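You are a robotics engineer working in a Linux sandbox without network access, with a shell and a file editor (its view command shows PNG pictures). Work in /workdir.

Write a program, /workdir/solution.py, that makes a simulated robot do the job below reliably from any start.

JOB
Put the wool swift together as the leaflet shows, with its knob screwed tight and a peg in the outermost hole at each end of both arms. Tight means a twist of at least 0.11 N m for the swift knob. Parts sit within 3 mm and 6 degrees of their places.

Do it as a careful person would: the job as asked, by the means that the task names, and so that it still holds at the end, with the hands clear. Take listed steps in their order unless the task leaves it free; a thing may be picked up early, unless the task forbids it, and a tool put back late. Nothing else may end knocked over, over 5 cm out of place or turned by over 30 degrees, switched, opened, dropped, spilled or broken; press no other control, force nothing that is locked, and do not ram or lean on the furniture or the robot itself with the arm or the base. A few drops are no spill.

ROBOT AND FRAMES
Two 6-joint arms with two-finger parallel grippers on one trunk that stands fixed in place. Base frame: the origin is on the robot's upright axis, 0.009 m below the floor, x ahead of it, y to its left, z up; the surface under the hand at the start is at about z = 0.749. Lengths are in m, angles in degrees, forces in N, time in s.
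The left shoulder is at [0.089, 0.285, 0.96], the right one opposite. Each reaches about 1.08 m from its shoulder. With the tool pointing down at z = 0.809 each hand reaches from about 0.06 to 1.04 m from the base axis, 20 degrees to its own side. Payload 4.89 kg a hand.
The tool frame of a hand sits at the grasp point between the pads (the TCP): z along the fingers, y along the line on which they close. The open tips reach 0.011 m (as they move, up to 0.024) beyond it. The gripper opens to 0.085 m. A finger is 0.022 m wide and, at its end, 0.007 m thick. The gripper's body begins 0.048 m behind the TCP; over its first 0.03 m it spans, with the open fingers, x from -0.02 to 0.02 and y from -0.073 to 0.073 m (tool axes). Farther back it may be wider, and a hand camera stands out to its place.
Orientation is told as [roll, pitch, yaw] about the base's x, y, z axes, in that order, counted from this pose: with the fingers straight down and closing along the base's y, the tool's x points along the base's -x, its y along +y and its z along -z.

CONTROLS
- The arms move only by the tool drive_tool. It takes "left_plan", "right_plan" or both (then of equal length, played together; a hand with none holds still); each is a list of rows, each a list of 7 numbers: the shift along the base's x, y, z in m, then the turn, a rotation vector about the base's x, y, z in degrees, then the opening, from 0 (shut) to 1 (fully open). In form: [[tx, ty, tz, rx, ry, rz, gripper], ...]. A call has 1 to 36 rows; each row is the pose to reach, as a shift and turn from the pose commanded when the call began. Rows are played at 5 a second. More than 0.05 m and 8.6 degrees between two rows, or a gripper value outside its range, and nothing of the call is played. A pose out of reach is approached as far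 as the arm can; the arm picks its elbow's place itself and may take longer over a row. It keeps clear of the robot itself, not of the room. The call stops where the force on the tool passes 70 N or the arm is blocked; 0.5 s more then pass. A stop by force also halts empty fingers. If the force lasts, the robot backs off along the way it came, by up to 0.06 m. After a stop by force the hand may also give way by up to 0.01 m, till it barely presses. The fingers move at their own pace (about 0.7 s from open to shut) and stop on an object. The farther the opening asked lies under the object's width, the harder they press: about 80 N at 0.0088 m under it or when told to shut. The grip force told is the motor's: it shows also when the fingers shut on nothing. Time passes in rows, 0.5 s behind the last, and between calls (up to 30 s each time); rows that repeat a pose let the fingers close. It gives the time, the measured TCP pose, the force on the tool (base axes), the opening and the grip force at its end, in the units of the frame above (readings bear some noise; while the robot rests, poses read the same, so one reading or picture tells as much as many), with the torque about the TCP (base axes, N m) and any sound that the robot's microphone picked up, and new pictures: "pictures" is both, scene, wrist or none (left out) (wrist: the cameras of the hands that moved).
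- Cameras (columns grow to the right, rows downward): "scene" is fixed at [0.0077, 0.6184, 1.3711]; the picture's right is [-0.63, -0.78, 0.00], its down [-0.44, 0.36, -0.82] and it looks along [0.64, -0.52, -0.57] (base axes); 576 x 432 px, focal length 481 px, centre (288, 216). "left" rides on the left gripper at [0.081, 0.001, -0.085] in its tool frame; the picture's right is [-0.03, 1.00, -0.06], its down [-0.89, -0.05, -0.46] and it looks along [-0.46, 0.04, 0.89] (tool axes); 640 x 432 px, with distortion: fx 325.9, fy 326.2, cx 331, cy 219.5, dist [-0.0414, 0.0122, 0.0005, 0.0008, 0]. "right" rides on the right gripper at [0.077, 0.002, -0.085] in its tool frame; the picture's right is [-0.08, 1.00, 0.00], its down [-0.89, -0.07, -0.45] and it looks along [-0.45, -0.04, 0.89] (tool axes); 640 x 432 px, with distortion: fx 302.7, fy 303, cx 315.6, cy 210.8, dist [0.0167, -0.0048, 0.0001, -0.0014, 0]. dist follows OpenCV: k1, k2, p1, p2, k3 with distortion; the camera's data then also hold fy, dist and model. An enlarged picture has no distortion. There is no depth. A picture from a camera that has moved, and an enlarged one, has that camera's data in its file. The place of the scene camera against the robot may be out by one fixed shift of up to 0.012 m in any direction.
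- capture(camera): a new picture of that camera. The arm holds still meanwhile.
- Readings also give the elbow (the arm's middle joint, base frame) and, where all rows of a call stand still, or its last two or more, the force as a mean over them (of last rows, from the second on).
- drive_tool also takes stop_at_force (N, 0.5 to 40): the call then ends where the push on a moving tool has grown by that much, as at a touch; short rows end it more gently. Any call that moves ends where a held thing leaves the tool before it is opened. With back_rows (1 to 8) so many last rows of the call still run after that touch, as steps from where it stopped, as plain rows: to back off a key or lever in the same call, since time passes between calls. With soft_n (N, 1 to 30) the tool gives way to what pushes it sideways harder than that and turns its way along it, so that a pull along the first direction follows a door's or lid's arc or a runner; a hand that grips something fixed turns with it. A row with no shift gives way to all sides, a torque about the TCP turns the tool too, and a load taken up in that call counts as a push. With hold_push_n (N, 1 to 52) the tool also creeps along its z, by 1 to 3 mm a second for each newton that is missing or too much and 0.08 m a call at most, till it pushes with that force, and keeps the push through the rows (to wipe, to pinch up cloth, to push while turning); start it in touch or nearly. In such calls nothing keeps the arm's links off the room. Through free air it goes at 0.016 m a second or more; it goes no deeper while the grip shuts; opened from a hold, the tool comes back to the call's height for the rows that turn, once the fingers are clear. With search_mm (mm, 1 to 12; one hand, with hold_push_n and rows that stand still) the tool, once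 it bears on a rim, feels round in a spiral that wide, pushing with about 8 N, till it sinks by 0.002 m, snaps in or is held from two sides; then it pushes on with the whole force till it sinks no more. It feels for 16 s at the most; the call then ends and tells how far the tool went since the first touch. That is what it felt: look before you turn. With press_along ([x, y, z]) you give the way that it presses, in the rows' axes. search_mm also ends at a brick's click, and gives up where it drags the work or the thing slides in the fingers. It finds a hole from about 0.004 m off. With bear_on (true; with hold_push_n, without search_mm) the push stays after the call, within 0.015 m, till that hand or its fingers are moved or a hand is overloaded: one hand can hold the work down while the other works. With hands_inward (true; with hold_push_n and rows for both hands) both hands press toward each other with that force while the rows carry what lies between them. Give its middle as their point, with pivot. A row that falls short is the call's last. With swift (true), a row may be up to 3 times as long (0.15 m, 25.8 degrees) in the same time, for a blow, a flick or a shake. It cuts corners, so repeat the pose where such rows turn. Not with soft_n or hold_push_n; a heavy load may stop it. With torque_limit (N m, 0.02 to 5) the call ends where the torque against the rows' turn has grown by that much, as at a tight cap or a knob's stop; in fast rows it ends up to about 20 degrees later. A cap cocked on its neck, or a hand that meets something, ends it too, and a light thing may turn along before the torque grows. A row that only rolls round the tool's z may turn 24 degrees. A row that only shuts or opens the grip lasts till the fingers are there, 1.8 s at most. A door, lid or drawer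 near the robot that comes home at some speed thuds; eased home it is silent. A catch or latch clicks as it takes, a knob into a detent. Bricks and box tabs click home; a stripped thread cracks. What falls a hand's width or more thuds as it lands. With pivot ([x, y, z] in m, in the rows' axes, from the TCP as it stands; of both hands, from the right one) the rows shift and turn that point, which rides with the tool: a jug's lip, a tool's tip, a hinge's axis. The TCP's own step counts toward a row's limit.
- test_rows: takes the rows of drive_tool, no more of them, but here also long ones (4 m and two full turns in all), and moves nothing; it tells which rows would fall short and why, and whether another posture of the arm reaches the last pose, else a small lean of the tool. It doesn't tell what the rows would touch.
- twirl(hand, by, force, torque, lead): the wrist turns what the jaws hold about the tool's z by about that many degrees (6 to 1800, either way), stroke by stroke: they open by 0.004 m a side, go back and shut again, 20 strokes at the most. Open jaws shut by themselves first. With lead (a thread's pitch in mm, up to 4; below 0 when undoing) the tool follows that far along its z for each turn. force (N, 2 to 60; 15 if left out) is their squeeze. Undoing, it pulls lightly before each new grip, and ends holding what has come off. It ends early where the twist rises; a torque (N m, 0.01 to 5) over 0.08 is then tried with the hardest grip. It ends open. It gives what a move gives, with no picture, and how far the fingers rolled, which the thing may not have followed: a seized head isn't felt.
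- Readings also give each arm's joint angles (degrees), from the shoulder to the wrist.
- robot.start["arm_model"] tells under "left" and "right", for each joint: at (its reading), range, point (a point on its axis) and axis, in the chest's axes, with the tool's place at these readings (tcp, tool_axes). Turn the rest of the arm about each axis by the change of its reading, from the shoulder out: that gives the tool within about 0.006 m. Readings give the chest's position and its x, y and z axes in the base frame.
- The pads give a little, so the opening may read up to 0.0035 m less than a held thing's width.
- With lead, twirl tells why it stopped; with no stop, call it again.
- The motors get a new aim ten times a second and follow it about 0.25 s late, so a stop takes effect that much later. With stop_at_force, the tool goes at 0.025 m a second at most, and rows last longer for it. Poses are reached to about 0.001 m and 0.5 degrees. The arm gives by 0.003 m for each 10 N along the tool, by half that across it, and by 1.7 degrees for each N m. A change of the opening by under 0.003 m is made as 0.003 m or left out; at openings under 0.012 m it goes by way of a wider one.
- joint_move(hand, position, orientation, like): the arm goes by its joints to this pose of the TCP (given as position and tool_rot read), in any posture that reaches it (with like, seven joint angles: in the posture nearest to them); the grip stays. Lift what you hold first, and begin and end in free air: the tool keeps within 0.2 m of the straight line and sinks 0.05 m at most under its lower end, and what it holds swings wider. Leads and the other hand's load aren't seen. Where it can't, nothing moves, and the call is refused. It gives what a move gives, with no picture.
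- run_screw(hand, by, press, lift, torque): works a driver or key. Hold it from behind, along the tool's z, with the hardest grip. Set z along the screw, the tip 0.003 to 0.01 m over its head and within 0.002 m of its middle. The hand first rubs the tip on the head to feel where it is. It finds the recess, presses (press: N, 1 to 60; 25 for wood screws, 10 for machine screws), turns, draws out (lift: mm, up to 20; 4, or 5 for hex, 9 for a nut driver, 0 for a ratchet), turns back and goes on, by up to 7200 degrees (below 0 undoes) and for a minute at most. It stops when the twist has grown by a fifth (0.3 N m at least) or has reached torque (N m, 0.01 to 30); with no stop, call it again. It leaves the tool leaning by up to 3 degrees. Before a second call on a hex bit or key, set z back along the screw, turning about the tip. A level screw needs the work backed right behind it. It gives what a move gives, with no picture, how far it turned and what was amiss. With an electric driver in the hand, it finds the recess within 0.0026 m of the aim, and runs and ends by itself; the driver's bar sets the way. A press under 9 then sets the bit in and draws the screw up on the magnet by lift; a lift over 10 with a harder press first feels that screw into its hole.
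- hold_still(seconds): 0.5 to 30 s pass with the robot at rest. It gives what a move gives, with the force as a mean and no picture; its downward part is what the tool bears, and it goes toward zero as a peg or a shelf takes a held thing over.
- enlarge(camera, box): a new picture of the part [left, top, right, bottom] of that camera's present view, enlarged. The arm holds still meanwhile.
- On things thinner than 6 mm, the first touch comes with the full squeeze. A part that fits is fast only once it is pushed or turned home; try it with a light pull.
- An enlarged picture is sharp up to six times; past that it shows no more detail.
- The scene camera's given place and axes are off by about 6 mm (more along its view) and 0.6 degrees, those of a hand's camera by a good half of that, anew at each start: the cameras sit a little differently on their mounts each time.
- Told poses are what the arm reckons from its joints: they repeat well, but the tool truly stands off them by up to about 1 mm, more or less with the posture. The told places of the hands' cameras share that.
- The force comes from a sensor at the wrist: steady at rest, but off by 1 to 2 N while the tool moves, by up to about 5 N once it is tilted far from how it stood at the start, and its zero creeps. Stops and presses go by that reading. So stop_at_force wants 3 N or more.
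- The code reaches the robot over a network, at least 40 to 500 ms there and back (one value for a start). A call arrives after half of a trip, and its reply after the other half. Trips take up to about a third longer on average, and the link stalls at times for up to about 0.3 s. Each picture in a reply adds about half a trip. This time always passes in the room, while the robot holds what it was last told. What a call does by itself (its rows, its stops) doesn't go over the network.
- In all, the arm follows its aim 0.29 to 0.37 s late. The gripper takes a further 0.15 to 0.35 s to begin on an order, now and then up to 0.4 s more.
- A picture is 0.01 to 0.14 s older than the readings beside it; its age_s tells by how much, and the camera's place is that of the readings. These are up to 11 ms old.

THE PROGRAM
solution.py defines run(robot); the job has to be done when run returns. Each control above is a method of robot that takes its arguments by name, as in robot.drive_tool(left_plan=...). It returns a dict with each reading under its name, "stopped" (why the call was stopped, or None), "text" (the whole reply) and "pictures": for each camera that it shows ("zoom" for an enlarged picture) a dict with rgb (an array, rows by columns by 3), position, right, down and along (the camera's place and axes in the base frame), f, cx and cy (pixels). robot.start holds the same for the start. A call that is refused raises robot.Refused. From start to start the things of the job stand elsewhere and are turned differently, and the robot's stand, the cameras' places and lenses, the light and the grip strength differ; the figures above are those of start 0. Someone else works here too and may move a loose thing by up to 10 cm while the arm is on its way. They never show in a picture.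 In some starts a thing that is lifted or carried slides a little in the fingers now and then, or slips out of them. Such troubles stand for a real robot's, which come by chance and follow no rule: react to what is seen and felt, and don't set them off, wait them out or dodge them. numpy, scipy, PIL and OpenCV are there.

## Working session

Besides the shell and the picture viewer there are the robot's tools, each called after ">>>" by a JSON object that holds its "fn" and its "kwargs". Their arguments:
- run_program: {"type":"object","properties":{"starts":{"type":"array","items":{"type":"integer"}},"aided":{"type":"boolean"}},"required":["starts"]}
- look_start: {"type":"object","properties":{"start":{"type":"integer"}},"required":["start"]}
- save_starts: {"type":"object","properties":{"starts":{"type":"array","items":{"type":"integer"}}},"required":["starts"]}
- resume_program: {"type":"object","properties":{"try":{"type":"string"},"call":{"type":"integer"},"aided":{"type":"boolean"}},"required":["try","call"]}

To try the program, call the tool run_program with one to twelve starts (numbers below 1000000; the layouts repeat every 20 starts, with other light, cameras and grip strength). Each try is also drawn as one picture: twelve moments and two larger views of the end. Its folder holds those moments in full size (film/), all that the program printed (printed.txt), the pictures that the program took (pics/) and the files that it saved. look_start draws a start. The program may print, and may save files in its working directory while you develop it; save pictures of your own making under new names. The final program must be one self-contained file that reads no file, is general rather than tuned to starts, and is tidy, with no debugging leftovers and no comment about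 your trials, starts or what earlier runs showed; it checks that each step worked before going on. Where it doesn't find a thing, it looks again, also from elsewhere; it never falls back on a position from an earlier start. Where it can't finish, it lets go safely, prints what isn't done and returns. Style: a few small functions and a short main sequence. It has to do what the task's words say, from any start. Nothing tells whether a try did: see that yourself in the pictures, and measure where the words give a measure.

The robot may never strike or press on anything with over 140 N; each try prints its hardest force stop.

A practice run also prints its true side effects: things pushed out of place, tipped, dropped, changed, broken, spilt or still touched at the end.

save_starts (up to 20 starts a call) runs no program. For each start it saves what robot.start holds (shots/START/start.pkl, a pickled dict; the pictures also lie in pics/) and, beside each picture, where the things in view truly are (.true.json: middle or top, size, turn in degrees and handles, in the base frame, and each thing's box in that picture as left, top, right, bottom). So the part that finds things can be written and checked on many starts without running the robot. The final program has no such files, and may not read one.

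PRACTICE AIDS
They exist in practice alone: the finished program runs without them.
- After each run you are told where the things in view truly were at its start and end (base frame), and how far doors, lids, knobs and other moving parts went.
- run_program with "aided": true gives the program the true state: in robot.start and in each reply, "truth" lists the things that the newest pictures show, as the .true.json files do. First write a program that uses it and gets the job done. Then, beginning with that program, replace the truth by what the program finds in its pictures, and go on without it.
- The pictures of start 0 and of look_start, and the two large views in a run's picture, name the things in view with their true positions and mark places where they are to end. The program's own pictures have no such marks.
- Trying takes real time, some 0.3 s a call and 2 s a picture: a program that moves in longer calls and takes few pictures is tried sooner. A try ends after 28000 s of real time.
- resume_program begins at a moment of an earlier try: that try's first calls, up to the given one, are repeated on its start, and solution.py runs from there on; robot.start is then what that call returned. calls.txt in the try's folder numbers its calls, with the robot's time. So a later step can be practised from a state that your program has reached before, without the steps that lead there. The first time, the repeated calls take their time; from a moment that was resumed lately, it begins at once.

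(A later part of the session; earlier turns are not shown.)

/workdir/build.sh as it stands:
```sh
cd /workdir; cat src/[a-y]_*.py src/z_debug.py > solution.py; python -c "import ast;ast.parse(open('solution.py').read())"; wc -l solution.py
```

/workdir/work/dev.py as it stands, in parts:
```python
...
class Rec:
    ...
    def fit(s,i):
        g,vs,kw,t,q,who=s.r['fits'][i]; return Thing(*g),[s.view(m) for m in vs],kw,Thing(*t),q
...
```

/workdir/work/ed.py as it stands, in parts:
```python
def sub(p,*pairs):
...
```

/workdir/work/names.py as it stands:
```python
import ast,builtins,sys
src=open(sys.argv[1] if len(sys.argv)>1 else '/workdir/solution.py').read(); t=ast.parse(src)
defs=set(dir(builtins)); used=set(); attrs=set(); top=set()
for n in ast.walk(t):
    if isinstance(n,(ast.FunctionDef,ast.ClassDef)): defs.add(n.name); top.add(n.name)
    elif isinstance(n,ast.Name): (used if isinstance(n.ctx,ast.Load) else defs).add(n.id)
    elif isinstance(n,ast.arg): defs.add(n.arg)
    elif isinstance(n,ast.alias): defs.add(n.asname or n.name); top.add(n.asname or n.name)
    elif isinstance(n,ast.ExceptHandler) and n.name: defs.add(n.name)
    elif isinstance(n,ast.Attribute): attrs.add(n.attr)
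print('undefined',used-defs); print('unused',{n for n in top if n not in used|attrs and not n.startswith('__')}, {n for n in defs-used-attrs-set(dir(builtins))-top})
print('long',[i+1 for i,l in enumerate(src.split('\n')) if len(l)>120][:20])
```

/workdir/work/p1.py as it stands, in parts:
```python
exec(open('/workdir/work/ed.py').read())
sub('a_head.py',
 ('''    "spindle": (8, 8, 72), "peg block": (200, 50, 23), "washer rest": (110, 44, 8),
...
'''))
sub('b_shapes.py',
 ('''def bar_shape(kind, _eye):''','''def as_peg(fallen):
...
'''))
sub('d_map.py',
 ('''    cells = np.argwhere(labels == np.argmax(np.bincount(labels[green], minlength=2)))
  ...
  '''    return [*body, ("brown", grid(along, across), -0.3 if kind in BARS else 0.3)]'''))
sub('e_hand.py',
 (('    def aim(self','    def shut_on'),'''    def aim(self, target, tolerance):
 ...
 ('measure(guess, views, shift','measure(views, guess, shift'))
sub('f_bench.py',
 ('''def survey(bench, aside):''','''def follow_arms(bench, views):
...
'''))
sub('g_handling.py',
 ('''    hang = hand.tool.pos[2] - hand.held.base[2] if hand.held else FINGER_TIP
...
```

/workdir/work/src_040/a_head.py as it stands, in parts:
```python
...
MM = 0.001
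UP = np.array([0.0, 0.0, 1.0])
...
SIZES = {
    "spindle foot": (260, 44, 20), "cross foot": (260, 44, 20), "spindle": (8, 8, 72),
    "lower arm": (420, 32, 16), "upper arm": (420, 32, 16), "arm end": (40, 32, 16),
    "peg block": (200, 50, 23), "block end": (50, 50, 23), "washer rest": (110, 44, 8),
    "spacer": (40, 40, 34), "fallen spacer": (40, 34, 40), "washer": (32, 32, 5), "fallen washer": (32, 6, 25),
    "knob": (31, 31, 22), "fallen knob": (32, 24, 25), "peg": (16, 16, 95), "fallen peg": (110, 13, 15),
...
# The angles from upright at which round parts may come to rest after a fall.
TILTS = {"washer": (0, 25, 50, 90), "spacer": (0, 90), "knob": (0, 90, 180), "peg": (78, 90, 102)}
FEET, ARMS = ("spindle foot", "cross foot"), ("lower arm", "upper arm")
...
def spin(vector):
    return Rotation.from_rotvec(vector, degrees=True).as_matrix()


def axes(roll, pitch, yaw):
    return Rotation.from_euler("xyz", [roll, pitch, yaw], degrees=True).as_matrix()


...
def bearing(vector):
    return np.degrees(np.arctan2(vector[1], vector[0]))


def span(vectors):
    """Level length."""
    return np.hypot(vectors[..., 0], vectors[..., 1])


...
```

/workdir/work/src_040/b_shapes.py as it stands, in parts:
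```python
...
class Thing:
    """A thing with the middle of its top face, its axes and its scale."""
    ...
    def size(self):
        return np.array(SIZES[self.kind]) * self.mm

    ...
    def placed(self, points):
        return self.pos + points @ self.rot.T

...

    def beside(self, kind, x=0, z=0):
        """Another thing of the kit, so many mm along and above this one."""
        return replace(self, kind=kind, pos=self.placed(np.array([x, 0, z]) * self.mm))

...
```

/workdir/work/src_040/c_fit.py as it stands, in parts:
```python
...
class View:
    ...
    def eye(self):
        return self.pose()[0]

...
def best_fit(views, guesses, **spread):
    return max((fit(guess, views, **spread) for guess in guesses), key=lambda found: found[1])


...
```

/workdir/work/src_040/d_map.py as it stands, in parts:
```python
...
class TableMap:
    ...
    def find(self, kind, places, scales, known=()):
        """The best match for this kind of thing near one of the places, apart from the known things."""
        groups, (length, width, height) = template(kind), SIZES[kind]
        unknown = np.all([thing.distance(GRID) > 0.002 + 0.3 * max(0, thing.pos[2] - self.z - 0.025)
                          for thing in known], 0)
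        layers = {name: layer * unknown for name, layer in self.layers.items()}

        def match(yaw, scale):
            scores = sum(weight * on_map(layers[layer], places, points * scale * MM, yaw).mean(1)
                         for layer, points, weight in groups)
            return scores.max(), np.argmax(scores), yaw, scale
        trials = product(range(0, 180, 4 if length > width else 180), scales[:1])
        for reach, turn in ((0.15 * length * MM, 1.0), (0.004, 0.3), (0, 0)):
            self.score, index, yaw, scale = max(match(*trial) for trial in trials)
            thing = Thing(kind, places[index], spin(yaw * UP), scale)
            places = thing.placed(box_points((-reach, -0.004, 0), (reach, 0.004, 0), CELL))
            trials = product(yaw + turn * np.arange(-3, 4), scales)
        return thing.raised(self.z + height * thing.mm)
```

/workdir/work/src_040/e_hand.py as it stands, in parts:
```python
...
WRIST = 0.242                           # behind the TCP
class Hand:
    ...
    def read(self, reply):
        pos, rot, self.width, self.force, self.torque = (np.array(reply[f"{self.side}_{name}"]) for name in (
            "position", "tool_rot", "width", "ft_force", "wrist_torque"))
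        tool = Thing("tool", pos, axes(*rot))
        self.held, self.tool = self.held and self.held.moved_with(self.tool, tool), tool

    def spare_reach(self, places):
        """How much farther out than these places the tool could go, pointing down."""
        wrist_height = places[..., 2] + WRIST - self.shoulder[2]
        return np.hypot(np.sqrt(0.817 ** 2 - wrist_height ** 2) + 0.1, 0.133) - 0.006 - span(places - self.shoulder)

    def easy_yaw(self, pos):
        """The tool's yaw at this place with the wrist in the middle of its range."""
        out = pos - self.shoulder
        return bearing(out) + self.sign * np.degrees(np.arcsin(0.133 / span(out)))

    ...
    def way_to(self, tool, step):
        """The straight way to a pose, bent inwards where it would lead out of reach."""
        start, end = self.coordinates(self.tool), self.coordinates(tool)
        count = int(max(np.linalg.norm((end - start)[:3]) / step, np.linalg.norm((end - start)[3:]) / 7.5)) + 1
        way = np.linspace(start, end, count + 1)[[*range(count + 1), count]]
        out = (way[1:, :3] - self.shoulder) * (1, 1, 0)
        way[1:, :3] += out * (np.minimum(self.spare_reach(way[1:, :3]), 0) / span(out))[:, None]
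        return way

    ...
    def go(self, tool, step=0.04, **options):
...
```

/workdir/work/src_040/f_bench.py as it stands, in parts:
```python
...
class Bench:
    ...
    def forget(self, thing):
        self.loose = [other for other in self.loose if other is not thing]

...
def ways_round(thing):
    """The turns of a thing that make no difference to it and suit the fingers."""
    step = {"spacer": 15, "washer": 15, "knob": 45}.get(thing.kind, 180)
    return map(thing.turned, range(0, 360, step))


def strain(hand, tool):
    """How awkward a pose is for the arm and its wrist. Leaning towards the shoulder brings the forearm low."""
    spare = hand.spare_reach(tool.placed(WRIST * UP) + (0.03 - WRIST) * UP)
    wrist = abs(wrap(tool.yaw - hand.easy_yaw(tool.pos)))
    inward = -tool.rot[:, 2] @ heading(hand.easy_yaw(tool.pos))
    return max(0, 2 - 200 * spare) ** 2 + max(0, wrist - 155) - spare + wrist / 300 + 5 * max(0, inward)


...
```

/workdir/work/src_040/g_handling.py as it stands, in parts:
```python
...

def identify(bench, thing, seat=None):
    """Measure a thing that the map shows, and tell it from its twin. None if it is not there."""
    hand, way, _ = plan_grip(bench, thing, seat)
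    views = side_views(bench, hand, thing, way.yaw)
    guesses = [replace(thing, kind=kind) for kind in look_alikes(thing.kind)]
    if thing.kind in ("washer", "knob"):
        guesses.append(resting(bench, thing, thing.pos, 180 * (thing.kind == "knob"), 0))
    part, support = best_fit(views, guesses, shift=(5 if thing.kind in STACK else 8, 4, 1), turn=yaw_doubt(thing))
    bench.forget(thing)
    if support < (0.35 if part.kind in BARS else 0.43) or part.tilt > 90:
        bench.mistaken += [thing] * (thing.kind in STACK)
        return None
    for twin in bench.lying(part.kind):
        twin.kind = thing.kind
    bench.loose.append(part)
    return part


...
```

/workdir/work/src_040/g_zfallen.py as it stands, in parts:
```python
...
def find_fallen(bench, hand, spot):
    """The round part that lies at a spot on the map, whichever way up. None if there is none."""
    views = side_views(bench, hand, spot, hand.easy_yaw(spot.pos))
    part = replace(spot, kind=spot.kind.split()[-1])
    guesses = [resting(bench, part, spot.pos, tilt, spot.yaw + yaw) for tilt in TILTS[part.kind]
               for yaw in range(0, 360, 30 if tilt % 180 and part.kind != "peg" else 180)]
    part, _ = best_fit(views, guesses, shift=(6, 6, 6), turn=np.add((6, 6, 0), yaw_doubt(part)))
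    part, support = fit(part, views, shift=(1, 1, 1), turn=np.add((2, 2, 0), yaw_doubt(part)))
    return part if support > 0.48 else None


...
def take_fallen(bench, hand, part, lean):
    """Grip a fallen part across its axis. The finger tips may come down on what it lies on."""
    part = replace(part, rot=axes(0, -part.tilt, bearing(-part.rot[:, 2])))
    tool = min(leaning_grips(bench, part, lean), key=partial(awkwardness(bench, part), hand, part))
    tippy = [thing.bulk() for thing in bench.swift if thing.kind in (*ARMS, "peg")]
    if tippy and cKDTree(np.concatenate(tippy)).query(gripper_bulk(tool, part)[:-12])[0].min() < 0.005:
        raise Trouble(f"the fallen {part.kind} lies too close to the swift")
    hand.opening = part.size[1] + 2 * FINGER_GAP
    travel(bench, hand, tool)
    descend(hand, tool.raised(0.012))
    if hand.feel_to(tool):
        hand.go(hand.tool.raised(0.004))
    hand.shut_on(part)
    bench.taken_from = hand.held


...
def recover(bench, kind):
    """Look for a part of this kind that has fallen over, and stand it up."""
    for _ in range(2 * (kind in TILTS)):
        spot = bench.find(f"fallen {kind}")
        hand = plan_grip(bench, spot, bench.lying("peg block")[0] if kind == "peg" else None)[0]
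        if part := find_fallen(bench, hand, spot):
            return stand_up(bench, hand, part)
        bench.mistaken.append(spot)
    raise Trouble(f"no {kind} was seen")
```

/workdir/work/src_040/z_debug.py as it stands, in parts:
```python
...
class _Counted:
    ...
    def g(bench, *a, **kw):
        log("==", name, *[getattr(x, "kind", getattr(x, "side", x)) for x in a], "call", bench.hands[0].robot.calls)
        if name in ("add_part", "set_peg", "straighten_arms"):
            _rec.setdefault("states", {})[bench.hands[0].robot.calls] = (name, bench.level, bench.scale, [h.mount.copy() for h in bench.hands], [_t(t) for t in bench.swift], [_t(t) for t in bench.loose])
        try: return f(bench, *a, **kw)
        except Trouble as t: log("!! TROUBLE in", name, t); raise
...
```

View /workdir/work/o.png

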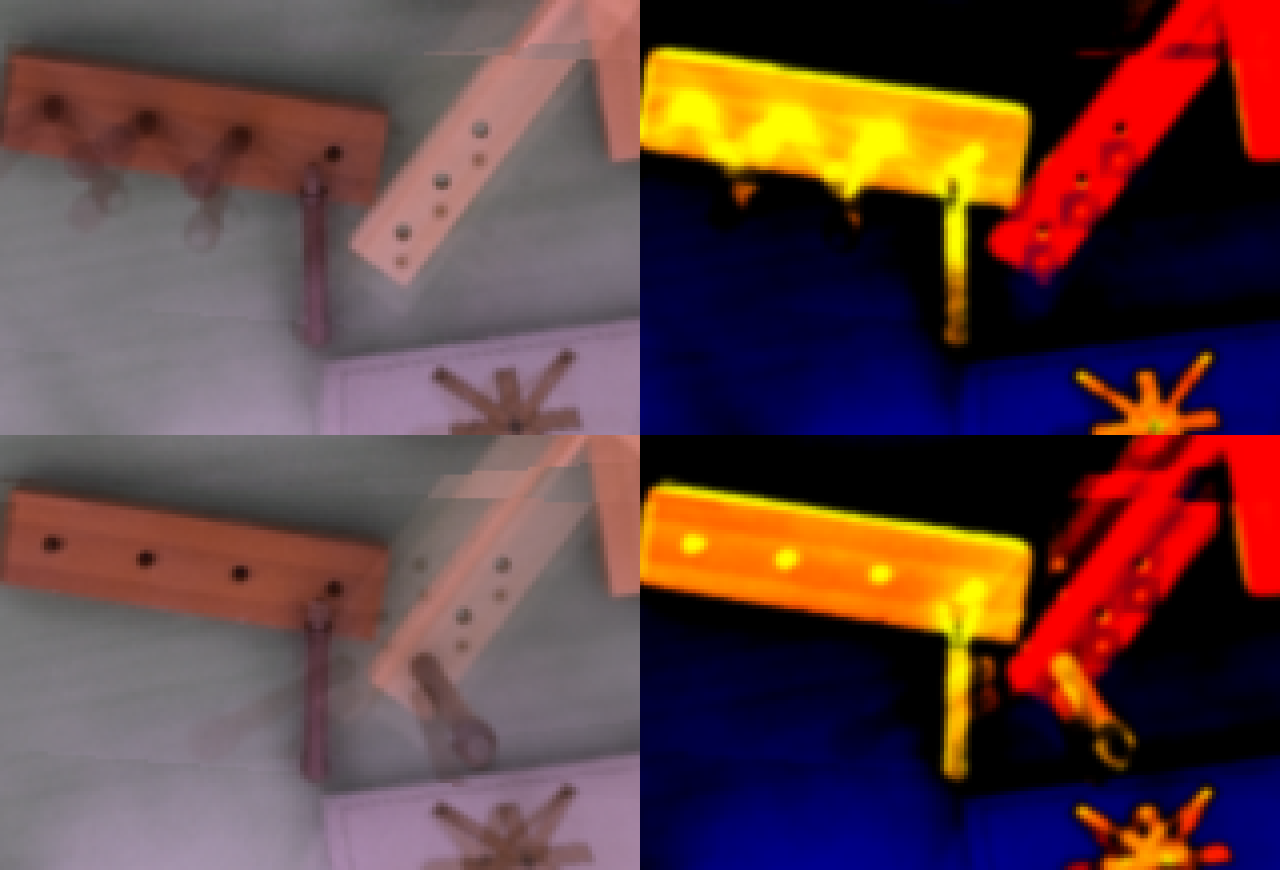

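```bash
cd /workdir && python - <<'E'
exec(open('work/ed.py').read())
sub('a_head.py',('"peg": (78, 90, 102)','"peg": (75, 90, 105)'))
sub('g_zfallen.py',('shift=(6, 6, 6), turn=np.add((6, 6, 0)','shift=(6, 6, max(6, SIZES[part.kind][2] / 8)), turn=np.add((6, 6, 0)'),
 ('range(2 * (kind in TILTS))','range(3 * (kind in TILTS))'))
sub('d_map.py',('0.002 + 0.3 * max(0, thing.pos[2] - self.z - 0.025)','0.002 + 0.3 * np.clip(thing.pos[2] - self.z - 0.025, 0, 0.06)'))
sub('f_bench.py',('return map(thing.turned, range(0, 360, step))','return [replace(thing, rot=thing.rot @ spin(angle * UP)) for angle in range(0, 360, step)]'),
 ('spare = hand.spare_reach(tool.placed(WRIST * UP) + (0.03 - WRIST) * UP)','spare = hand.spare_reach(tool.pos + 0.03 * UP, tool.rot[:, 2])'))
sub('e_hand.py',(('    def spare_reach(','    def easy_yaw'),'''    def spare_reach(self, places, axis=UP):
        """How much farther out than these places the tool could go."""
        wrist = places + WRIST * axis - self.shoulder
        return np.hypot(np.sqrt(0.817 ** 2 - wrist[..., 2] ** 2) + 0.1, 0.133) - 0.006 - span(wrist)

'''),
('''        way[1:, :3] += out * (np.minimum(self.spare_reach(way[1:, :3]), 0) / span(out))[:, None]
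''','''        spare = self.spare_reach(way[1:, :3], Rotation.from_euler("xyz", way[1:, 3:], degrees=True).apply(UP))
        way[1:, :3] += out * (np.minimum(spare, 0) / span(out))[:, None]
'''))
sub('g_handling.py',('''def identify(''','''def crooked(views, peg):
    """A peg that has dropped back askew into its hole, and how well the views show that."""
    rots = [axes(0, -18, yaw) for yaw in range(0, 360, 30)]
    guesses = [replace(peg, pos=peg.pos + (rot[:, 2] - UP) * peg.size[2] + 6 * MM * UP, rot=rot) for rot in rots]
    peg, support = best_fit(views, guesses, shift=(6, 6, 2), turn=(4, 4, 0))
    return peg.pitched(), support


def identify('''),
('''    bench.forget(thing)
    if support''','''    if thing.kind == "peg" and support < 0.5:
        part, support = crooked(views, thing)
    bench.forget(thing)
    if support'''))
sub('b_shapes.py',('''    def beside(''','''    def pitched(self):
        """A round thing, turned about its own axis till its y axis is level."""
        return replace(self, rot=axes(0, -self.tilt, bearing(-self.rot[:, 2])))

    def beside('''))
sub('g_zfallen.py',('''    part = replace(part, rot=axes(0, -part.tilt, bearing(-part.rot[:, 2])))
''','''    part = part.pitched()
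'''))
E
cat > work/t1.py <<'E'
exec(open('/workdir/work/dev.py').read())
for run,i in (('040_start5013',101),('040_start5020',88),('040_start5036',121),('040_start5014',86),('040_start5014',87)):
    R=Rec(run); g,vs,kw,t,q=R.fit(i); t0=time.time()
    p,q=crooked(vs,g); print(run,i,round(q,2),p.middle,round(p.tilt,1),round(time.time()-t0,1))
R=Rec('040_start5036'); g,vs,kw,t,q=R.fit(197)
class B: level=R.r['surveys'][1][1]
spot=Thing('fallen peg',np.array([0.655,-0.39,0.763]),np.eye(3),g.scale)
side_views=lambda *a:vs
class H: easy_yaw=lambda p:0
p=find_fallen(B,H,spot); print(p and (p.middle,p.tilt))
E
python work/t1.py; python work/qstats.py 036 040 2>/dev/null | head -40
```

```text
040_start5013 101 0.84 [ 0.8165 -0.0589  0.7991] 18.5 3.7
040_start5020 88 0.81 [ 0.7554 -0.1084  0.8159] 17.0 3.6
040_start5036 121 0.24 [ 0.7235 -0.404   0.8144] 19.0 4.0
040_start5014 86 0.29 [ 0.7627 -0.1644  0.7944] 17.7 3.7
040_start5014 87 0.25 [ 0.7554 -0.1911  0.7928] 11.0 3.8
(array([ 0.6733, -0.3904,  0.767 ]), np.float64(73.74173754703791))
(1, (0.3, 0.3, 3), 'arm end') 86 med 0.67 absent 1 0.27:036_5024#160 0.32:036_5024#224 0.35:036_5024#194
(1, (0.5, 0.5, 0), 'peg') 678 med 0.98 absent 1 0.40:036_5036#189 0.45:036_5036#191 0.45:036_5036#193
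(1, (1.5, 2, 1), 'arm end') 677 med 0.84 absent 1 0.41:036_5024#206 0.46:036_5024#143 0.46:036_5024#168
(1, (2, 0.5, 1), 'cross foot') 31 med 0.91 absent 0 0.51:040_5014#31 0.68:040_5013#46 0.69:040_5002#36
(1, (2, 0.5, 1), 'knob') 31 med 0.63 absent 0 0.38:036_5002#93 0.48:036_5011#56 0.50:036_5009#92
(1, (2, 0.5, 1), 'lower arm') 31 med 0.73 absent 0 0.43:040_5058#78 0.55:036_5001#87 0.59:040_5012#70
(1, (2, 0.5, 1), 'peg') 111 med 0.84 absent 0 0.43:040_5015#137 0.62:036_5001#167 0.64:036_5036#330
(1, (2, 0.5, 1), 'spacer') 28 med 0.78 absent 0 0.63:040_5002#44 0.65:036_5058#55 0.66:036_5005#49
(1, (2, 0.5, 1), 'spindle foot') 25 med 0.79 absent 0 0.38:040_5013#38 0.56:036_5001#43 0.59:036_5012#27
(1, (2, 0.5, 1), 'upper arm') 29 med 0.86 absent 0 0.55:040_5002#72 0.55:040_5019#81 0.61:040_5012#81
(1, (2, 0.5, 1), 'washer') 51 med 0.83 absent 0 0.69:036_5005#58 0.70:036_5012#51 0.70:036_5012#53
(1, (2, 2, 0), 'cross foot') 36 med 0.99 absent 2 0.81:040_5058#32 0.87:040_5036#63 0.91:036_5002#34
(1, (2, 2, 0), 'fallen peg') 27 med 0.65 absent 0 0.30:036_5012#178 0.33:036_5009#169 0.36:036_5012#193
(1, (2, 2, 0), 'knob') 56 med 0.66 absent 2 0.54:036_5002#98 0.54:036_5074#83 0.58:036_5003#85
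(1, (2, 2, 0), 'lower arm') 30 med 0.77 absent 0 0.73:040_5001#71 0.73:040_5016#28 0.74:036_5002#58
(1, (2, 2, 0), 'peg') 109 med 0.90 absent 0 0.76:036_5074#157 0.80:040_5014#111 0.80:040_5014#85
(1, (2, 2, 0), 'spacer') 29 med 0.91 absent 0 0.83:036_5003#40 0.85:040_5014#36 0.86:036_5024#58
(1, (2, 2, 0), 'spindle foot') 27 med 0.82 absent 0 0.59:036_5074#24 0.72:040_5014#22 0.73:036_46#33
(1, (2, 2, 0), 'upper arm') 30 med 1.00 absent 0 0.98:040_5014#60 0.99:036_5058#83 1.00:036_46#86
(1, (2, 2, 0), 'washer') 52 med 0.91 absent 0 0.83:036_5001#76 0.85:036_5009#61 0.85:036_5012#49
(1, (4, 15, 1), 'arm end') 78 med 1.00 absent 1 0.35:040_5015#122 0.38:040_5015#134 0.38:040_5015#156
(1, (4, 15, 2), 'arm end') 51 med 1.00 absent 1 0.33:036_5024#282 0.36:036_5024#265 0.38:036_5024#291
(1, (6, 6, 0), 'arm end') 384 med 1.00 absent 0 0.83:036_5036#2 0.85:036_5002#3 0.85:036_5011#9
(2, (1, 1, 1), 'peg') 78 med 0.31 absent 31 0.26:040_5013#189 0.26:040_5020#334 0.27:040_5020#287
(2, (3, 3, 0.7), 'spindle') 166 med 0.89 absent 0 0.39:036_5002#78 0.42:040_5015#74 0.46:036_5002#35
(2, (3, 3, 2), 'cross foot') 24 med 0.70 absent 0 0.65:040_5001#53 0.66:036_5003#38 0.67:036_5001#62
(2, (3, 3, 2), 'knob') 46 med 0.62 absent 0 0.51:036_5003#86 0.51:036_5011#90 0.51:036_5074#82
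(2, (3, 3, 2), 'lower arm') 24 med 0.75 absent 0 0.65:040_5016#69 0.71:036_5001#90 0.71:036_5011#65
(2, (3, 3, 2), 'spacer') 24 med 0.78 absent 0 0.61:040_5015#63 0.66:036_5036#54 0.67:040_5019#61
(2, (3, 3, 2), 'spindle foot') 25 med 0.83 absent 0 0.68:036_5002#31 0.71:040_5019#36 0.74:040_5012#30
(2, (3, 3, 2), 'upper arm') 24 med 0.73 absent 0 0.58:040_5002#75 0.67:036_46#91 0.69:036_5003#69
(2, (3, 3, 2), 'washer') 47 med 0.88 absent 0 0.59:040_5015#70 0.68:036_5009#88 0.73:036_5074#51
(2, (5, 4, 1), 'cross foot') 61 med 0.96 absent 0 0.78:040_5058#21 0.84:040_5058#31 0.85:036_46#23
(2, (5, 4, 1), 'knob') 33 med 0.66 absent 0 0.46:036_5003#77 0.49:036_5002#90 0.52:036_5074#75
(2, (5, 4, 1), 'lower arm') 62 med 0.80 absent 0 0.76:040_5015#20 0.76:040_5015#26 0.77:040_5036#43
(2, (5, 4, 1), 'spacer') 29 med 0.82 absent 0 0.65:036_5002#41 0.69:036_5001#63 0.74:036_5001#50
(2, (5, 4, 1), 'spindle foot') 32 med 0.83 absent 0 0.36:036_5074#22 0.70:036_5024#34 0.71:040_5019#24
(2, (5, 4, 1), 'upper arm') 56 med 0.98 absent 0 0.90:040_5002#19 0.90:040_5019#78 0.92:040_5015#42
(2, (5, 4, 1), 'washer') 59 med 0.94 absent 7 0.55:036_5024#65 0.72:036_5074#68 0.83:036_46#64
(2, (6, 6, 1), 'block end') 5 med 0.95 absent 0 0.88:040_5019#244 0.91:040_5058#310 0.95:040_5058#193
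```

```bash
cd /workdir && sh build.sh && python work/names.py; tail -3 solution.py | cut -c1-100
```

```text
1431 solution.py
undefined set()
unused set() {'_', '_eye'}
long [1095, 1375, 1376, 1384, 1419, 1423, 1429, 1431]
    except Exception as e: print("CRASH", repr(e)[:300], [(f.name, f.lineno) for f in traceback.extr
    finally:
        pickle.dump(_rec, open("rec.pkl", "wb")); print("calls", robot.calls, "real %.0f s" % (time.
```

>>> {"fn": "run_program", "kwargs": {"starts": [100,101,102,103,104,105,106,107,108,109,110,111]}}

```text
start 100: the program ran to its end; ended at 1233 s after 551 calls; force stops 0; side effects: none; picture: runs/041_start100/film.png
truly, at the start (base frame, m): swift spindle foot middle [0.688, 0.1, 0.794], turned -26.0 degrees; swift cross foot middle [0.519, -0.234, 0.759], turned -66.0 degrees; swift spacer middle [0.565, 0.293, 0.765], turned -63.0 degrees; swift arm middle [0.518, 0.228, 0.757], turned -87.0 degrees; swift arm middle [0.431, 0.226, 0.757], turned -77.0 degrees; swift washer middle [0.67, 0.458, 0.767], turned 47.0 degrees; swift washer middle [0.713, 0.418, 0.767], turned -151.0 degrees; swift peg middle [0.72, -0.071, 0.81], turned 72.0 degrees; swift peg middle [0.742, -0.115, 0.81], turned 171.0 degrees; swift peg middle [0.764, -0.159, 0.81], turned 30.0 degrees; swift peg middle [0.785, -0.202, 0.81], turned -33.0 degrees; swift knob middle [0.448, -0.024, 0.76], turned -113.0 degrees; washer rest middle [0.691, 0.438, 0.759], turned -43.0 degrees; swift peg block middle [0.753, -0.137, 0.76], turned -64.0 degrees
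truly, at the end (base frame, m): swift spindle foot middle [0.59, -0.208, 0.794], turned -69.0 degrees; swift cross foot middle [0.59, -0.208, 0.759], turned 22.0 degrees; swift spacer middle [0.59, -0.208, 0.785], turned -100.0 degrees; swift arm middle [0.59, -0.208, 0.814], turned 157.0 degrees; swift arm middle [0.59, -0.208, 0.814], turned -113.0 degrees; swift washer middle [0.59, -0.208, 0.824], turned 6.0 degrees; swift washer middle [0.591, -0.208, 0.804], turned 110.0 degrees; swift peg middle [0.762, -0.28, 0.861], turned -5.0 degrees; swift peg middle [0.663, -0.036, 0.861], turned -180.0 degrees; swift peg middle [0.518, -0.379, 0.861], turned 45.0 degrees; swift peg middle [0.419, -0.136, 0.861], turned 69.0 degrees; swift knob middle [0.59, -0.208, 0.839], turned 86.0 degrees; washer rest middle [0.691, 0.438, 0.759], turned -43.0 degrees; swift peg block middle [0.753, -0.137, 0.76], turned -64.0 degrees
calls 551 real 1349 s cpu 60

start 101: the program ran to its end; ended at 1320 s after 688 calls; force stops 0; side effects: none; picture: runs/041_start101/film.png
truly, at the start (base frame, m): 
truly, at the end (base frame, m): 
Trouble: the cross foot was not seen where it should be.
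Trouble: no cross foot was seen.
Trouble: no cross foot was seen.
Trouble: no cross foot was seen.
Trouble: no cross foot was seen.
Trouble: no cross foot was seen.
Trouble: no cross foot was seen.
Trouble: no cross foot was seen.
Not done:
- fit the cross foot
- fit the spacer
- fit the washer
- fit the lower arm
- fit the upper arm
- fit the washer
- fit the knob
- tighten the knob
- set all four pegs
calls 688 real 1048 s cpu 116

start 102: the program ran to its end; ended at 1267 s after 615 calls; force stops 0; side effects: none; picture: runs/041_start102/film.png
truly, at the start (base frame, m): 
truly, at the end (base frame, m): swift spindle foot middle [0.649, -0.048, 0.793], turned 125.0 degrees; swift cross foot middle [0.649, -0.048, 0.757], turned -144.0 degrees; swift spacer middle [0.649, -0.048, 0.784], turned 123.0 degrees; swift arm middle [0.649, -0.048, 0.814], turned -9.0 degrees; swift arm middle [0.649, -0.049, 0.814], turned 81.0 degrees; swift washer middle [0.649, -0.048, 0.824], turned -132.0 degrees; swift peg middle [0.621, -0.237, 0.861], turned -52.0 degrees; swift peg middle [0.678, 0.139, 0.861], turned 26.0 degrees; swift peg middle [0.837, -0.077, 0.862], turned -151.0 degrees; swift peg middle [0.461, -0.02, 0.861], turned 175.0 degrees; swift knob middle [0.649, -0.048, 0.839], turned 153.0 degrees; swift peg block middle [0.695, -0.284, 0.759], turned -104.0 degrees; washer rest middle [0.88, 0.298, 0.758], turned -80.0 degrees
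Trouble: the lower arm slipped out of the fingers.
calls 615 real 1133 s cpu 61

start 103: the program ran to its end; ended at 1083 s after 568 calls; force stops 0; side effects: none; picture: runs/041_start103/film.png
truly, at the start (base frame, m): 
truly, at the end (base frame, m): swift spindle foot middle [0.611, -0.2, 0.79], turned 78.0 degrees; swift cross foot middle [0.611, -0.2, 0.754], turned 169.0 degrees; swift spacer middle [0.612, -0.2, 0.781], turned 152.0 degrees; swift arm middle [0.612, -0.2, 0.811], turned 124.0 degrees; swift arm middle [0.611, -0.201, 0.811], turned -146.0 degrees; swift washer middle [0.612, -0.2, 0.821], turned 81.0 degrees; swift washer middle [0.612, -0.2, 0.8], turned -143.0 degrees; swift peg middle [0.454, -0.306, 0.858], turned -103.0 degrees; swift peg middle [0.718, -0.358, 0.858], turned -160.0 degrees; swift peg middle [0.506, -0.043, 0.858], turned -174.0 degrees; swift peg middle [0.77, -0.095, 0.858], turned -131.0 degrees; swift knob middle [0.611, -0.2, 0.836], turned 58.0 degrees; washer rest middle [0.716, 0.362, 0.754], turned -101.0 degrees; swift peg block middle [0.813, -0.259, 0.755], turned -95.0 degrees
calls 568 real 1237 s cpu 60

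start 104: the program ran to its end; ended at 1267 s after 602 calls; force stops 0; side effects: none; picture: runs/041_start104/film.png
truly, at the start (base frame, m): 
truly, at the end (base frame, m): swift spindle foot middle [0.545, 0.0, 0.782], turned -40.0 degrees; swift cross foot middle [0.545, 0.0, 0.745], turned 50.0 degrees; swift spacer middle [0.545, 0.0, 0.772], turned -60.0 degrees; swift arm middle [0.545, 0.0, 0.803], turned -174.0 degrees; swift arm middle [0.545, 0.0, 0.803], turned 96.0 degrees; swift washer middle [0.545, 0.0, 0.813], turned 54.0 degrees; swift washer middle [0.545, -0.001, 0.792], turned -116.0 degrees; swift peg middle [0.738, 0.019, 0.851], turned 171.0 degrees; swift peg middle [0.352, -0.02, 0.851], turned 19.0 degrees; swift peg middle [0.565, -0.194, 0.851], turned 22.0 degrees; swift peg middle [0.527, 0.193, 0.851], turned -37.0 degrees; swift knob middle [0.545, 0.0, 0.829], turned -31.0 degrees; washer rest middle [0.797, 0.354, 0.745], turned -77.0 degrees; swift peg block middle [0.67, -0.213, 0.746], turned -128.0 degrees
calls 602 real 1392 s cpu 62

start 105: the program ran to its end; ended at 1207 s after 576 calls; force stops 0; side effects: none; picture: runs/041_start105/film.png
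truly, at the start (base frame, m): 
truly, at the end (base frame, m): swift spindle foot middle [0.604, -0.119, 0.777], turned -175.0 degrees; swift cross foot middle [0.604, -0.12, 0.744], turned 96.0 degrees; swift spacer middle [0.604, -0.119, 0.769], turned 120.0 degrees; swift arm middle [0.603, -0.119, 0.797], turned -129.0 degrees; swift arm middle [0.603, -0.119, 0.796], turned -39.0 degrees; swift washer middle [0.603, -0.12, 0.806], turned -131.0 degrees; swift washer middle [0.603, -0.12, 0.787], turned -100.0 degrees; swift peg middle [0.741, -0.231, 0.841], turned 96.0 degrees; swift peg middle [0.466, -0.008, 0.841], turned 137.0 degrees; swift peg middle [0.715, 0.018, 0.841], turned 107.0 degrees; swift peg middle [0.492, -0.257, 0.841], turned -157.0 degrees; swift knob middle [0.604, -0.119, 0.82], turned -90.0 degrees; washer rest middle [0.853, 0.154, 0.744], turned -97.0 degrees; swift peg block middle [0.817, -0.374, 0.745], turned -97.0 degrees; wool swift leaflet middle [1.029, -0.248, 0.859], turned -88.0 degrees
calls 576 real 1353 s cpu 60

start 106: the program ran to its end; ended at 1266 s after 639 calls; force stops 0; side effects: none; picture: runs/041_start106/film.png
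truly, at the start (base frame, m): 
truly, at the end (base frame, m): swift spindle foot middle [0.636, -0.023, 0.79], turned -132.0 degrees; swift cross foot middle [0.636, -0.023, 0.753], turned 138.0 degrees; swift spacer middle [0.637, -0.024, 0.781], turned 69.0 degrees; swift arm middle [0.637, -0.024, 0.811], turned 94.0 degrees; swift arm middle [0.637, -0.024, 0.811], turned -176.0 degrees; swift washer middle [0.636, -0.023, 0.821], turned -108.0 degrees; swift washer middle [0.636, -0.023, 0.8], turned -16.0 degrees; swift peg middle [0.83, -0.009, 0.859], turned 41.0 degrees; swift peg middle [0.444, -0.039, 0.859], turned 128.0 degrees; swift peg middle [0.651, -0.217, 0.859], turned 142.0 degrees; swift peg middle [0.622, 0.169, 0.859], turned 120.0 degrees; swift knob middle [0.636, -0.023, 0.837], turned 49.0 degrees
calls 639 real 1360 s cpu 63

start 107: the program ran to its end; ended at 1863 s after 931 calls; force stops 0; side effects: none; picture: runs/041_start107/film.png
truly, at the start (base frame, m): 
truly, at the end (base frame, m): swift spindle foot middle [0.665, -0.126, 0.789], turned 129.0 degrees; swift cross foot middle [0.665, -0.126, 0.752], turned -141.0 degrees; swift spacer middle [0.665, -0.126, 0.78], turned -7.0 degrees; swift arm middle [0.665, -0.126, 0.81], turned 171.0 degrees; swift arm middle [0.665, -0.126, 0.81], turned -99.0 degrees; swift washer middle [0.665, -0.127, 0.82], turned 23.0 degrees; swift peg middle [0.475, -0.097, 0.858], turned 62.0 degrees; swift peg middle [0.634, -0.316, 0.858], turned 162.0 degrees; swift peg middle [0.696, 0.063, 0.858], turned -179.0 degrees; swift peg middle [0.855, -0.155, 0.858], turned 149.0 degrees; swift knob middle [0.665, -0.126, 0.836], turned 136.0 degrees
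Trouble: the upper arm slipped out of the fingers.
502 sound thud
Trouble: an arm's end was not seen where it should be.
713 sound thud
Trouble: the peg slipped out of the fingers.
Trouble: the fingers did not close on the peg.
calls 931 real 1772 s cpu 133

start 108: the program ran to its end; ended at 1583 s after 754 calls; force stops 0; side effects: none; picture: runs/041_start108/film.png
truly, at the start (base frame, m): 
truly, at the end (base frame, m): swift spindle foot middle [0.66, -0.048, 0.783], turned -58.0 degrees; swift cross foot middle [0.66, -0.048, 0.749], turned -148.0 degrees; swift spacer middle [0.66, -0.048, 0.775], turned 67.0 degrees; swift arm middle [0.66, -0.048, 0.803], turned -13.0 degrees; swift arm middle [0.66, -0.048, 0.803], turned 77.0 degrees; swift washer middle [0.66, -0.048, 0.813], turned -58.0 degrees; swift peg middle [0.619, -0.225, 0.848], turned -93.0 degrees; swift peg middle [0.702, 0.129, 0.848], turned -171.0 degrees; swift peg middle [0.837, -0.09, 0.849], turned 139.0 degrees; swift peg middle [0.484, -0.006, 0.849], turned -28.0 degrees; swift knob middle [0.66, -0.048, 0.828], turned -101.0 degrees; washer rest middle [0.698, 0.37, 0.749], turned -141.0 degrees; swift peg block middle [0.8, -0.213, 0.75], turned -84.0 degrees
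Trouble: the cross foot was not seen where it should be.
Trouble: the spindle foot slipped out of the fingers.
406 sound thud
Trouble: the washer slipped out of the fingers.
calls 754 real 1545 s cpu 87

start 109: the program ran to its end; ended at 1273 s after 671 calls; force stops 0; side effects: none; picture: runs/041_start109/film.png
truly, at the start (base frame, m): 
truly, at the end (base frame, m): swift spindle foot middle [0.666, -0.136, 0.779], turned 161.0 degrees; swift cross foot middle [0.666, -0.136, 0.742], turned 72.0 degrees; swift spacer middle [0.667, -0.136, 0.77], turned -22.0 degrees; swift arm middle [0.667, -0.136, 0.801], turned -152.0 degrees; swift arm middle [0.667, -0.136, 0.801], turned -62.0 degrees; swift washer middle [0.666, -0.136, 0.812], turned 58.0 degrees; swift peg middle [0.758, -0.311, 0.85], turned -69.0 degrees; swift peg middle [0.575, 0.039, 0.85], turned 146.0 degrees; swift peg middle [0.841, -0.043, 0.85], turned 46.0 degrees; swift peg middle [0.492, -0.229, 0.85], turned -48.0 degrees; swift knob middle [0.666, -0.136, 0.827], turned -21.0 degrees; washer rest middle [0.792, 0.195, 0.742], turned -97.0 degrees
Trouble: the knob was not seen where it should be.
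calls 671 real 1363 s cpu 68

start 110: the program ran to its end; ended at 1198 s after 605 calls; force stops 0; side effects: none; picture: runs/041_start110/film.png
truly, at the start (base frame, m): 
truly, at the end (base frame, m): swift spindle foot middle [0.66, -0.129, 0.779], turned 124.0 degrees; swift cross foot middle [0.66, -0.129, 0.742], turned -146.0 degrees; swift spacer middle [0.66, -0.129, 0.77], turned -102.0 degrees; swift arm middle [0.66, -0.129, 0.801], turned 170.0 degrees; swift arm middle [0.66, -0.129, 0.801], turned 80.0 degrees; swift washer middle [0.66, -0.129, 0.812], turned 42.0 degrees; swift washer middle [0.66, -0.129, 0.79], turned 31.0 degrees; swift peg middle [0.625, -0.323, 0.85], turned -84.0 degrees; swift peg middle [0.695, 0.065, 0.85], turned -113.0 degrees; swift peg middle [0.854, -0.164, 0.85], turned 41.0 degrees; swift peg middle [0.466, -0.094, 0.85], turned 112.0 degrees; swift knob middle [0.66, -0.129, 0.827], turned -114.0 degrees; washer rest middle [0.912, 0.274, 0.742], turned -85.0 degrees; swift peg block middle [0.744, -0.401, 0.743], turned -91.0 degrees
185 sound thud
Trouble: the washer slipped out of the fingers.
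calls 605 real 1185 s cpu 63

start 111: the program ran to its end; ended at 1273 s after 564 calls; force stops 0; side effects: none; picture: runs/041_start111/film.png
truly, at the start (base frame, m): 
truly, at the end (base frame, m): swift spindle foot middle [0.658, -0.096, 0.796], turned -177.0 degrees; swift cross foot middle [0.658, -0.096, 0.758], turned 93.0 degrees; swift spacer middle [0.657, -0.096, 0.786], turned -133.0 degrees; swift arm middle [0.658, -0.096, 0.817], turned -132.0 degrees; swift arm middle [0.658, -0.096, 0.817], turned 138.0 degrees; swift washer middle [0.658, -0.096, 0.828], turned -88.0 degrees; swift washer middle [0.658, -0.096, 0.806], turned -145.0 degrees; swift peg middle [0.804, -0.228, 0.866], turned 109.0 degrees; swift peg middle [0.511, 0.036, 0.866], turned 104.0 degrees; swift peg middle [0.79, 0.051, 0.866], turned 66.0 degrees; swift peg middle [0.526, -0.243, 0.866], turned 126.0 degrees; swift knob middle [0.658, -0.096, 0.843], turned -14.0 degrees; swift peg block middle [0.722, -0.368, 0.76], turned -108.0 degrees; washer rest middle [0.761, 0.319, 0.759], turned -103.0 degrees
calls 564 real 1229 s cpu 60
```

```bash
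cd /workdir && grep -n "==\|MAP\|TROUBLE\|FIT .*foot" runs/041_start101/log.txt | sed -n '14,75p' | cut -c1-130
```

```text
70:== locate lower arm call 64
80:== locate spindle foot call 73
85:  FIT 22 spindle foot n=2 q=0.48 [ 0.5387 -0.124   0.7673] d [1.2 0.6 0.6] r [ 0.   0.  -0.1] yaw 100.2 s 1.065
86:  FIT 23 cross foot n=2 q=0.97 [ 0.5387 -0.1242  0.7674] d [1.  0.6 0.7] r [ 0.   0.  -0.1] yaw 100.2 s 1.065
91:  FIT 24 spindle foot n=2 q=0.69 [0.7126 0.1816 0.7675] d [-3.6 -1.5  0.8] r [0.  0.  0.3] yaw 101.0 s 1.065
92:  FIT 25 cross foot n=2 q=0.50 [0.7126 0.1812 0.7675] d [-4.  -1.5  0.8] r [0.  0.  0.3] yaw 101.0 s 1.065
97:  FIT 26 spindle foot n=2 q=0.50 [ 0.5387 -0.1237  0.7676] d [ 0.5 -0.1  0.2] r [0. 0. 0.] yaw 100.2 s 1.065
98:  FIT 27 cross foot n=2 q=0.99 [ 0.5388 -0.124   0.7676] d [ 0.2 -0.1  0.2] r [0. 0. 0.] yaw 100.2 s 1.065
99:== fetch cross foot cross foot call 91
102:  FIT 28 cross foot n=1 q=1.00 [ 0.5392 -0.1242  0.7676] d [-0.3 -0.4  0. ] r [ 0.  0. -0.] yaw 100.1 s 1.065
105:== set_down right cross foot call 96
106:== put right cross foot 0.7493322089372169 call 96
111:  FIT 29 cross foot n=1 q=0.94 [ 0.5921 -0.3917  0.8003] d [-0.2  0.3 -0.5] r [ 0.   0.  -0.2] yaw -60.2 s 1.065
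112:  FIT 30 cross foot n=1 q=0.96 [ 0.5921 -0.3918  0.8002] d [-0.1  0.2 -0.5] r [ 0.   0.  -0.2] yaw -60.2 s 1.065
113:  FIT 31 cross foot n=1 q=0.97 [ 0.5922 -0.3919  0.8001] d [0.  0.3 9.4] r [ 0.   0.1 -0.2] yaw -60.2 s 1.065
114:  FIT 32 cross foot n=1 q=0.77 [ 0.5922 -0.3923  0.7993] d [ 0.3  0.1 18.6] r [ 0.  -0.6 -0. ] yaw -60.0 s 1.065
121:== fetch spindle foot spindle foot call 107
126:  FIT 33 spindle foot n=1 q=0.81 [0.7124 0.1817 0.7675] d [-0.1 -0.1  0. ] r [ 0.  0. -0.] yaw -79.0 s 1.065
129:== put left spindle foot 0.7484091000184444 call 114
133:  FIT 34 spindle foot n=1 q=0.82 [ 0.5995 -0.2314  0.8   ] d [-0.2 -0.2 -0.2] r [-0.1  0.   0.1] yaw -48.9 s 1.065
134:  FIT 35 spindle foot n=1 q=0.82 [ 0.5995 -0.2314  0.8   ] d [-0.2 -0.2 -0.2] r [-0.1  0.1  0.1] yaw -48.9 s 1.065
135:  FIT 36 spindle foot n=1 q=0.79 [ 0.5995 -0.2314  0.8   ] d [-0.2 -0.2  9.8] r [-0.1 -0.1  0.1] yaw -48.9 s 1.065
136:  FIT 37 spindle foot n=1 q=0.68 [ 0.5995 -0.2315  0.8004] d [-0.2 -0.3 20.2] r [-0.1 -1.8  0. ] yaw -49.0 s 1.065
143:== inspect spindle foot left call 124
147:  FIT 38 spindle foot n=2 q=0.86 [ 0.6015 -0.2337  0.7669] d [ 2.2  0.  -0.6] r [0.  0.  0.2] yaw -48.8 s 1.065
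148:== add_part call 129
149:== locate cross foot cross foot call 129
154:  FIT 39 spindle foot n=2 q=0.48 [ 0.5924 -0.3932  0.7675] d [ 1.2 -0.3 -0.2] r [0.  0.  0.1] yaw -59.7 s 1.065
155:  FIT 40 cross foot n=2 q=0.95 [ 0.592  -0.3926  0.7675] d [ 0.5 -0.3 -0.2] r [0.  0.  0.1] yaw -59.7 s 1.065
159:== fetch spacer spacer call 139
165:== set_down right spacer call 144
166:== put right spacer 0.7496072152163329 call 144
181:== fetch cross foot cross foot call 155
185:  FIT 47 cross foot n=1 q=0.09 [ 0.5906 -0.3944  0.7675] d [ 0.9 -2.2  0. ] r [ 0.   0.  -0.3] yaw -59.9 s 1.065
186:!! TROUBLE in fetch the cross foot was not seen where it should be
187:!! TROUBLE in add_part the cross foot was not seen where it should be
188:== let_go call 159
191:== survey 0.04 call 161
208:  MAP lower arm [0.5259 0.2791 0.7624] yaw 91 score 1.20
209:  MAP upper arm [0.622  0.2191 0.7624] yaw 90 score 1.21
210:  MAP spindle foot [ 0.6008 -0.2339  0.7667] yaw 131 score 1.21
211:  MAP cross foot [ 0.7841 -0.06    0.7667] yaw 102 score 0.55
212:  MAP peg block [ 0.8365 -0.0779  0.7699] yaw 105 score 0.62
213:  MAP washer [0.703  0.438  0.7507] yaw 4 score 0.73
214:  MAP washer [0.725  0.498  0.7507] yaw -2 score 0.72
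215:  MAP spacer [ 0.62   -0.096   0.7816] yaw 3 score 0.97
216:  MAP knob [0.6791 0.588  0.7688] yaw -3 score 0.85
217:== set_up_foot call 189
218:== locate lower arm call 189
228:== locate spindle foot call 198
233:  FIT 52 spindle foot n=2 q=0.84 [ 0.6007 -0.2338  0.7673] d [ 0.1 -0.   0.6] r [0.  0.  0.2] yaw 131.2 s 1.065
234:  FIT 53 cross foot n=2 q=0.51 [ 0.6004 -0.2334  0.7673] d [ 0.7 -0.   0.6] r [0.  0.  0.3] yaw 131.3 s 1.065
238:== fetch spacer spacer call 208
244:== set_down right spacer call 213
245:== put right spacer 0.7493313545700413 call 213
260:== fetch spindle foot spindle foot call 224
264:  FIT 60 spindle foot n=1 q=0.83 [ 0.6015 -0.234   0.7673] d [-0.7 -0.4  0. ] r [0. 0. 0.] yaw 131.3 s 1.065
267:== put right spindle foot 0.7484091000184444 call 230
273:  FIT 61 spindle foot n=1 q=0.79 [ 0.664  -0.1764  0.7998] d [0.4 0.1 0.1] r [ 0.   0.  -0.1] yaw -58.9 s 1.065
274:  FIT 62 spindle foot n=1 q=0.83 [ 0.6641 -0.1764  0.8002] d [0.4 0.2 0.5] r [ 0.  -0.9 -0. ] yaw -58.8 s 1.065
275:  FIT 63 spindle foot n=1 q=0.83 [ 0.6641 -0.1764  0.8001] d [ 0.5  0.1 10.4] r [ 0.  -0.8 -0. ] yaw -58.8 s 1.065
276:  FIT 64 spindle foot n=1 q=0.82 [ 0.6641 -0.1764  0.8001] d [ 0.5  0.1 20.4] r [ 0.  -0.9 -0. ] yaw -58.8 s 1.065
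```

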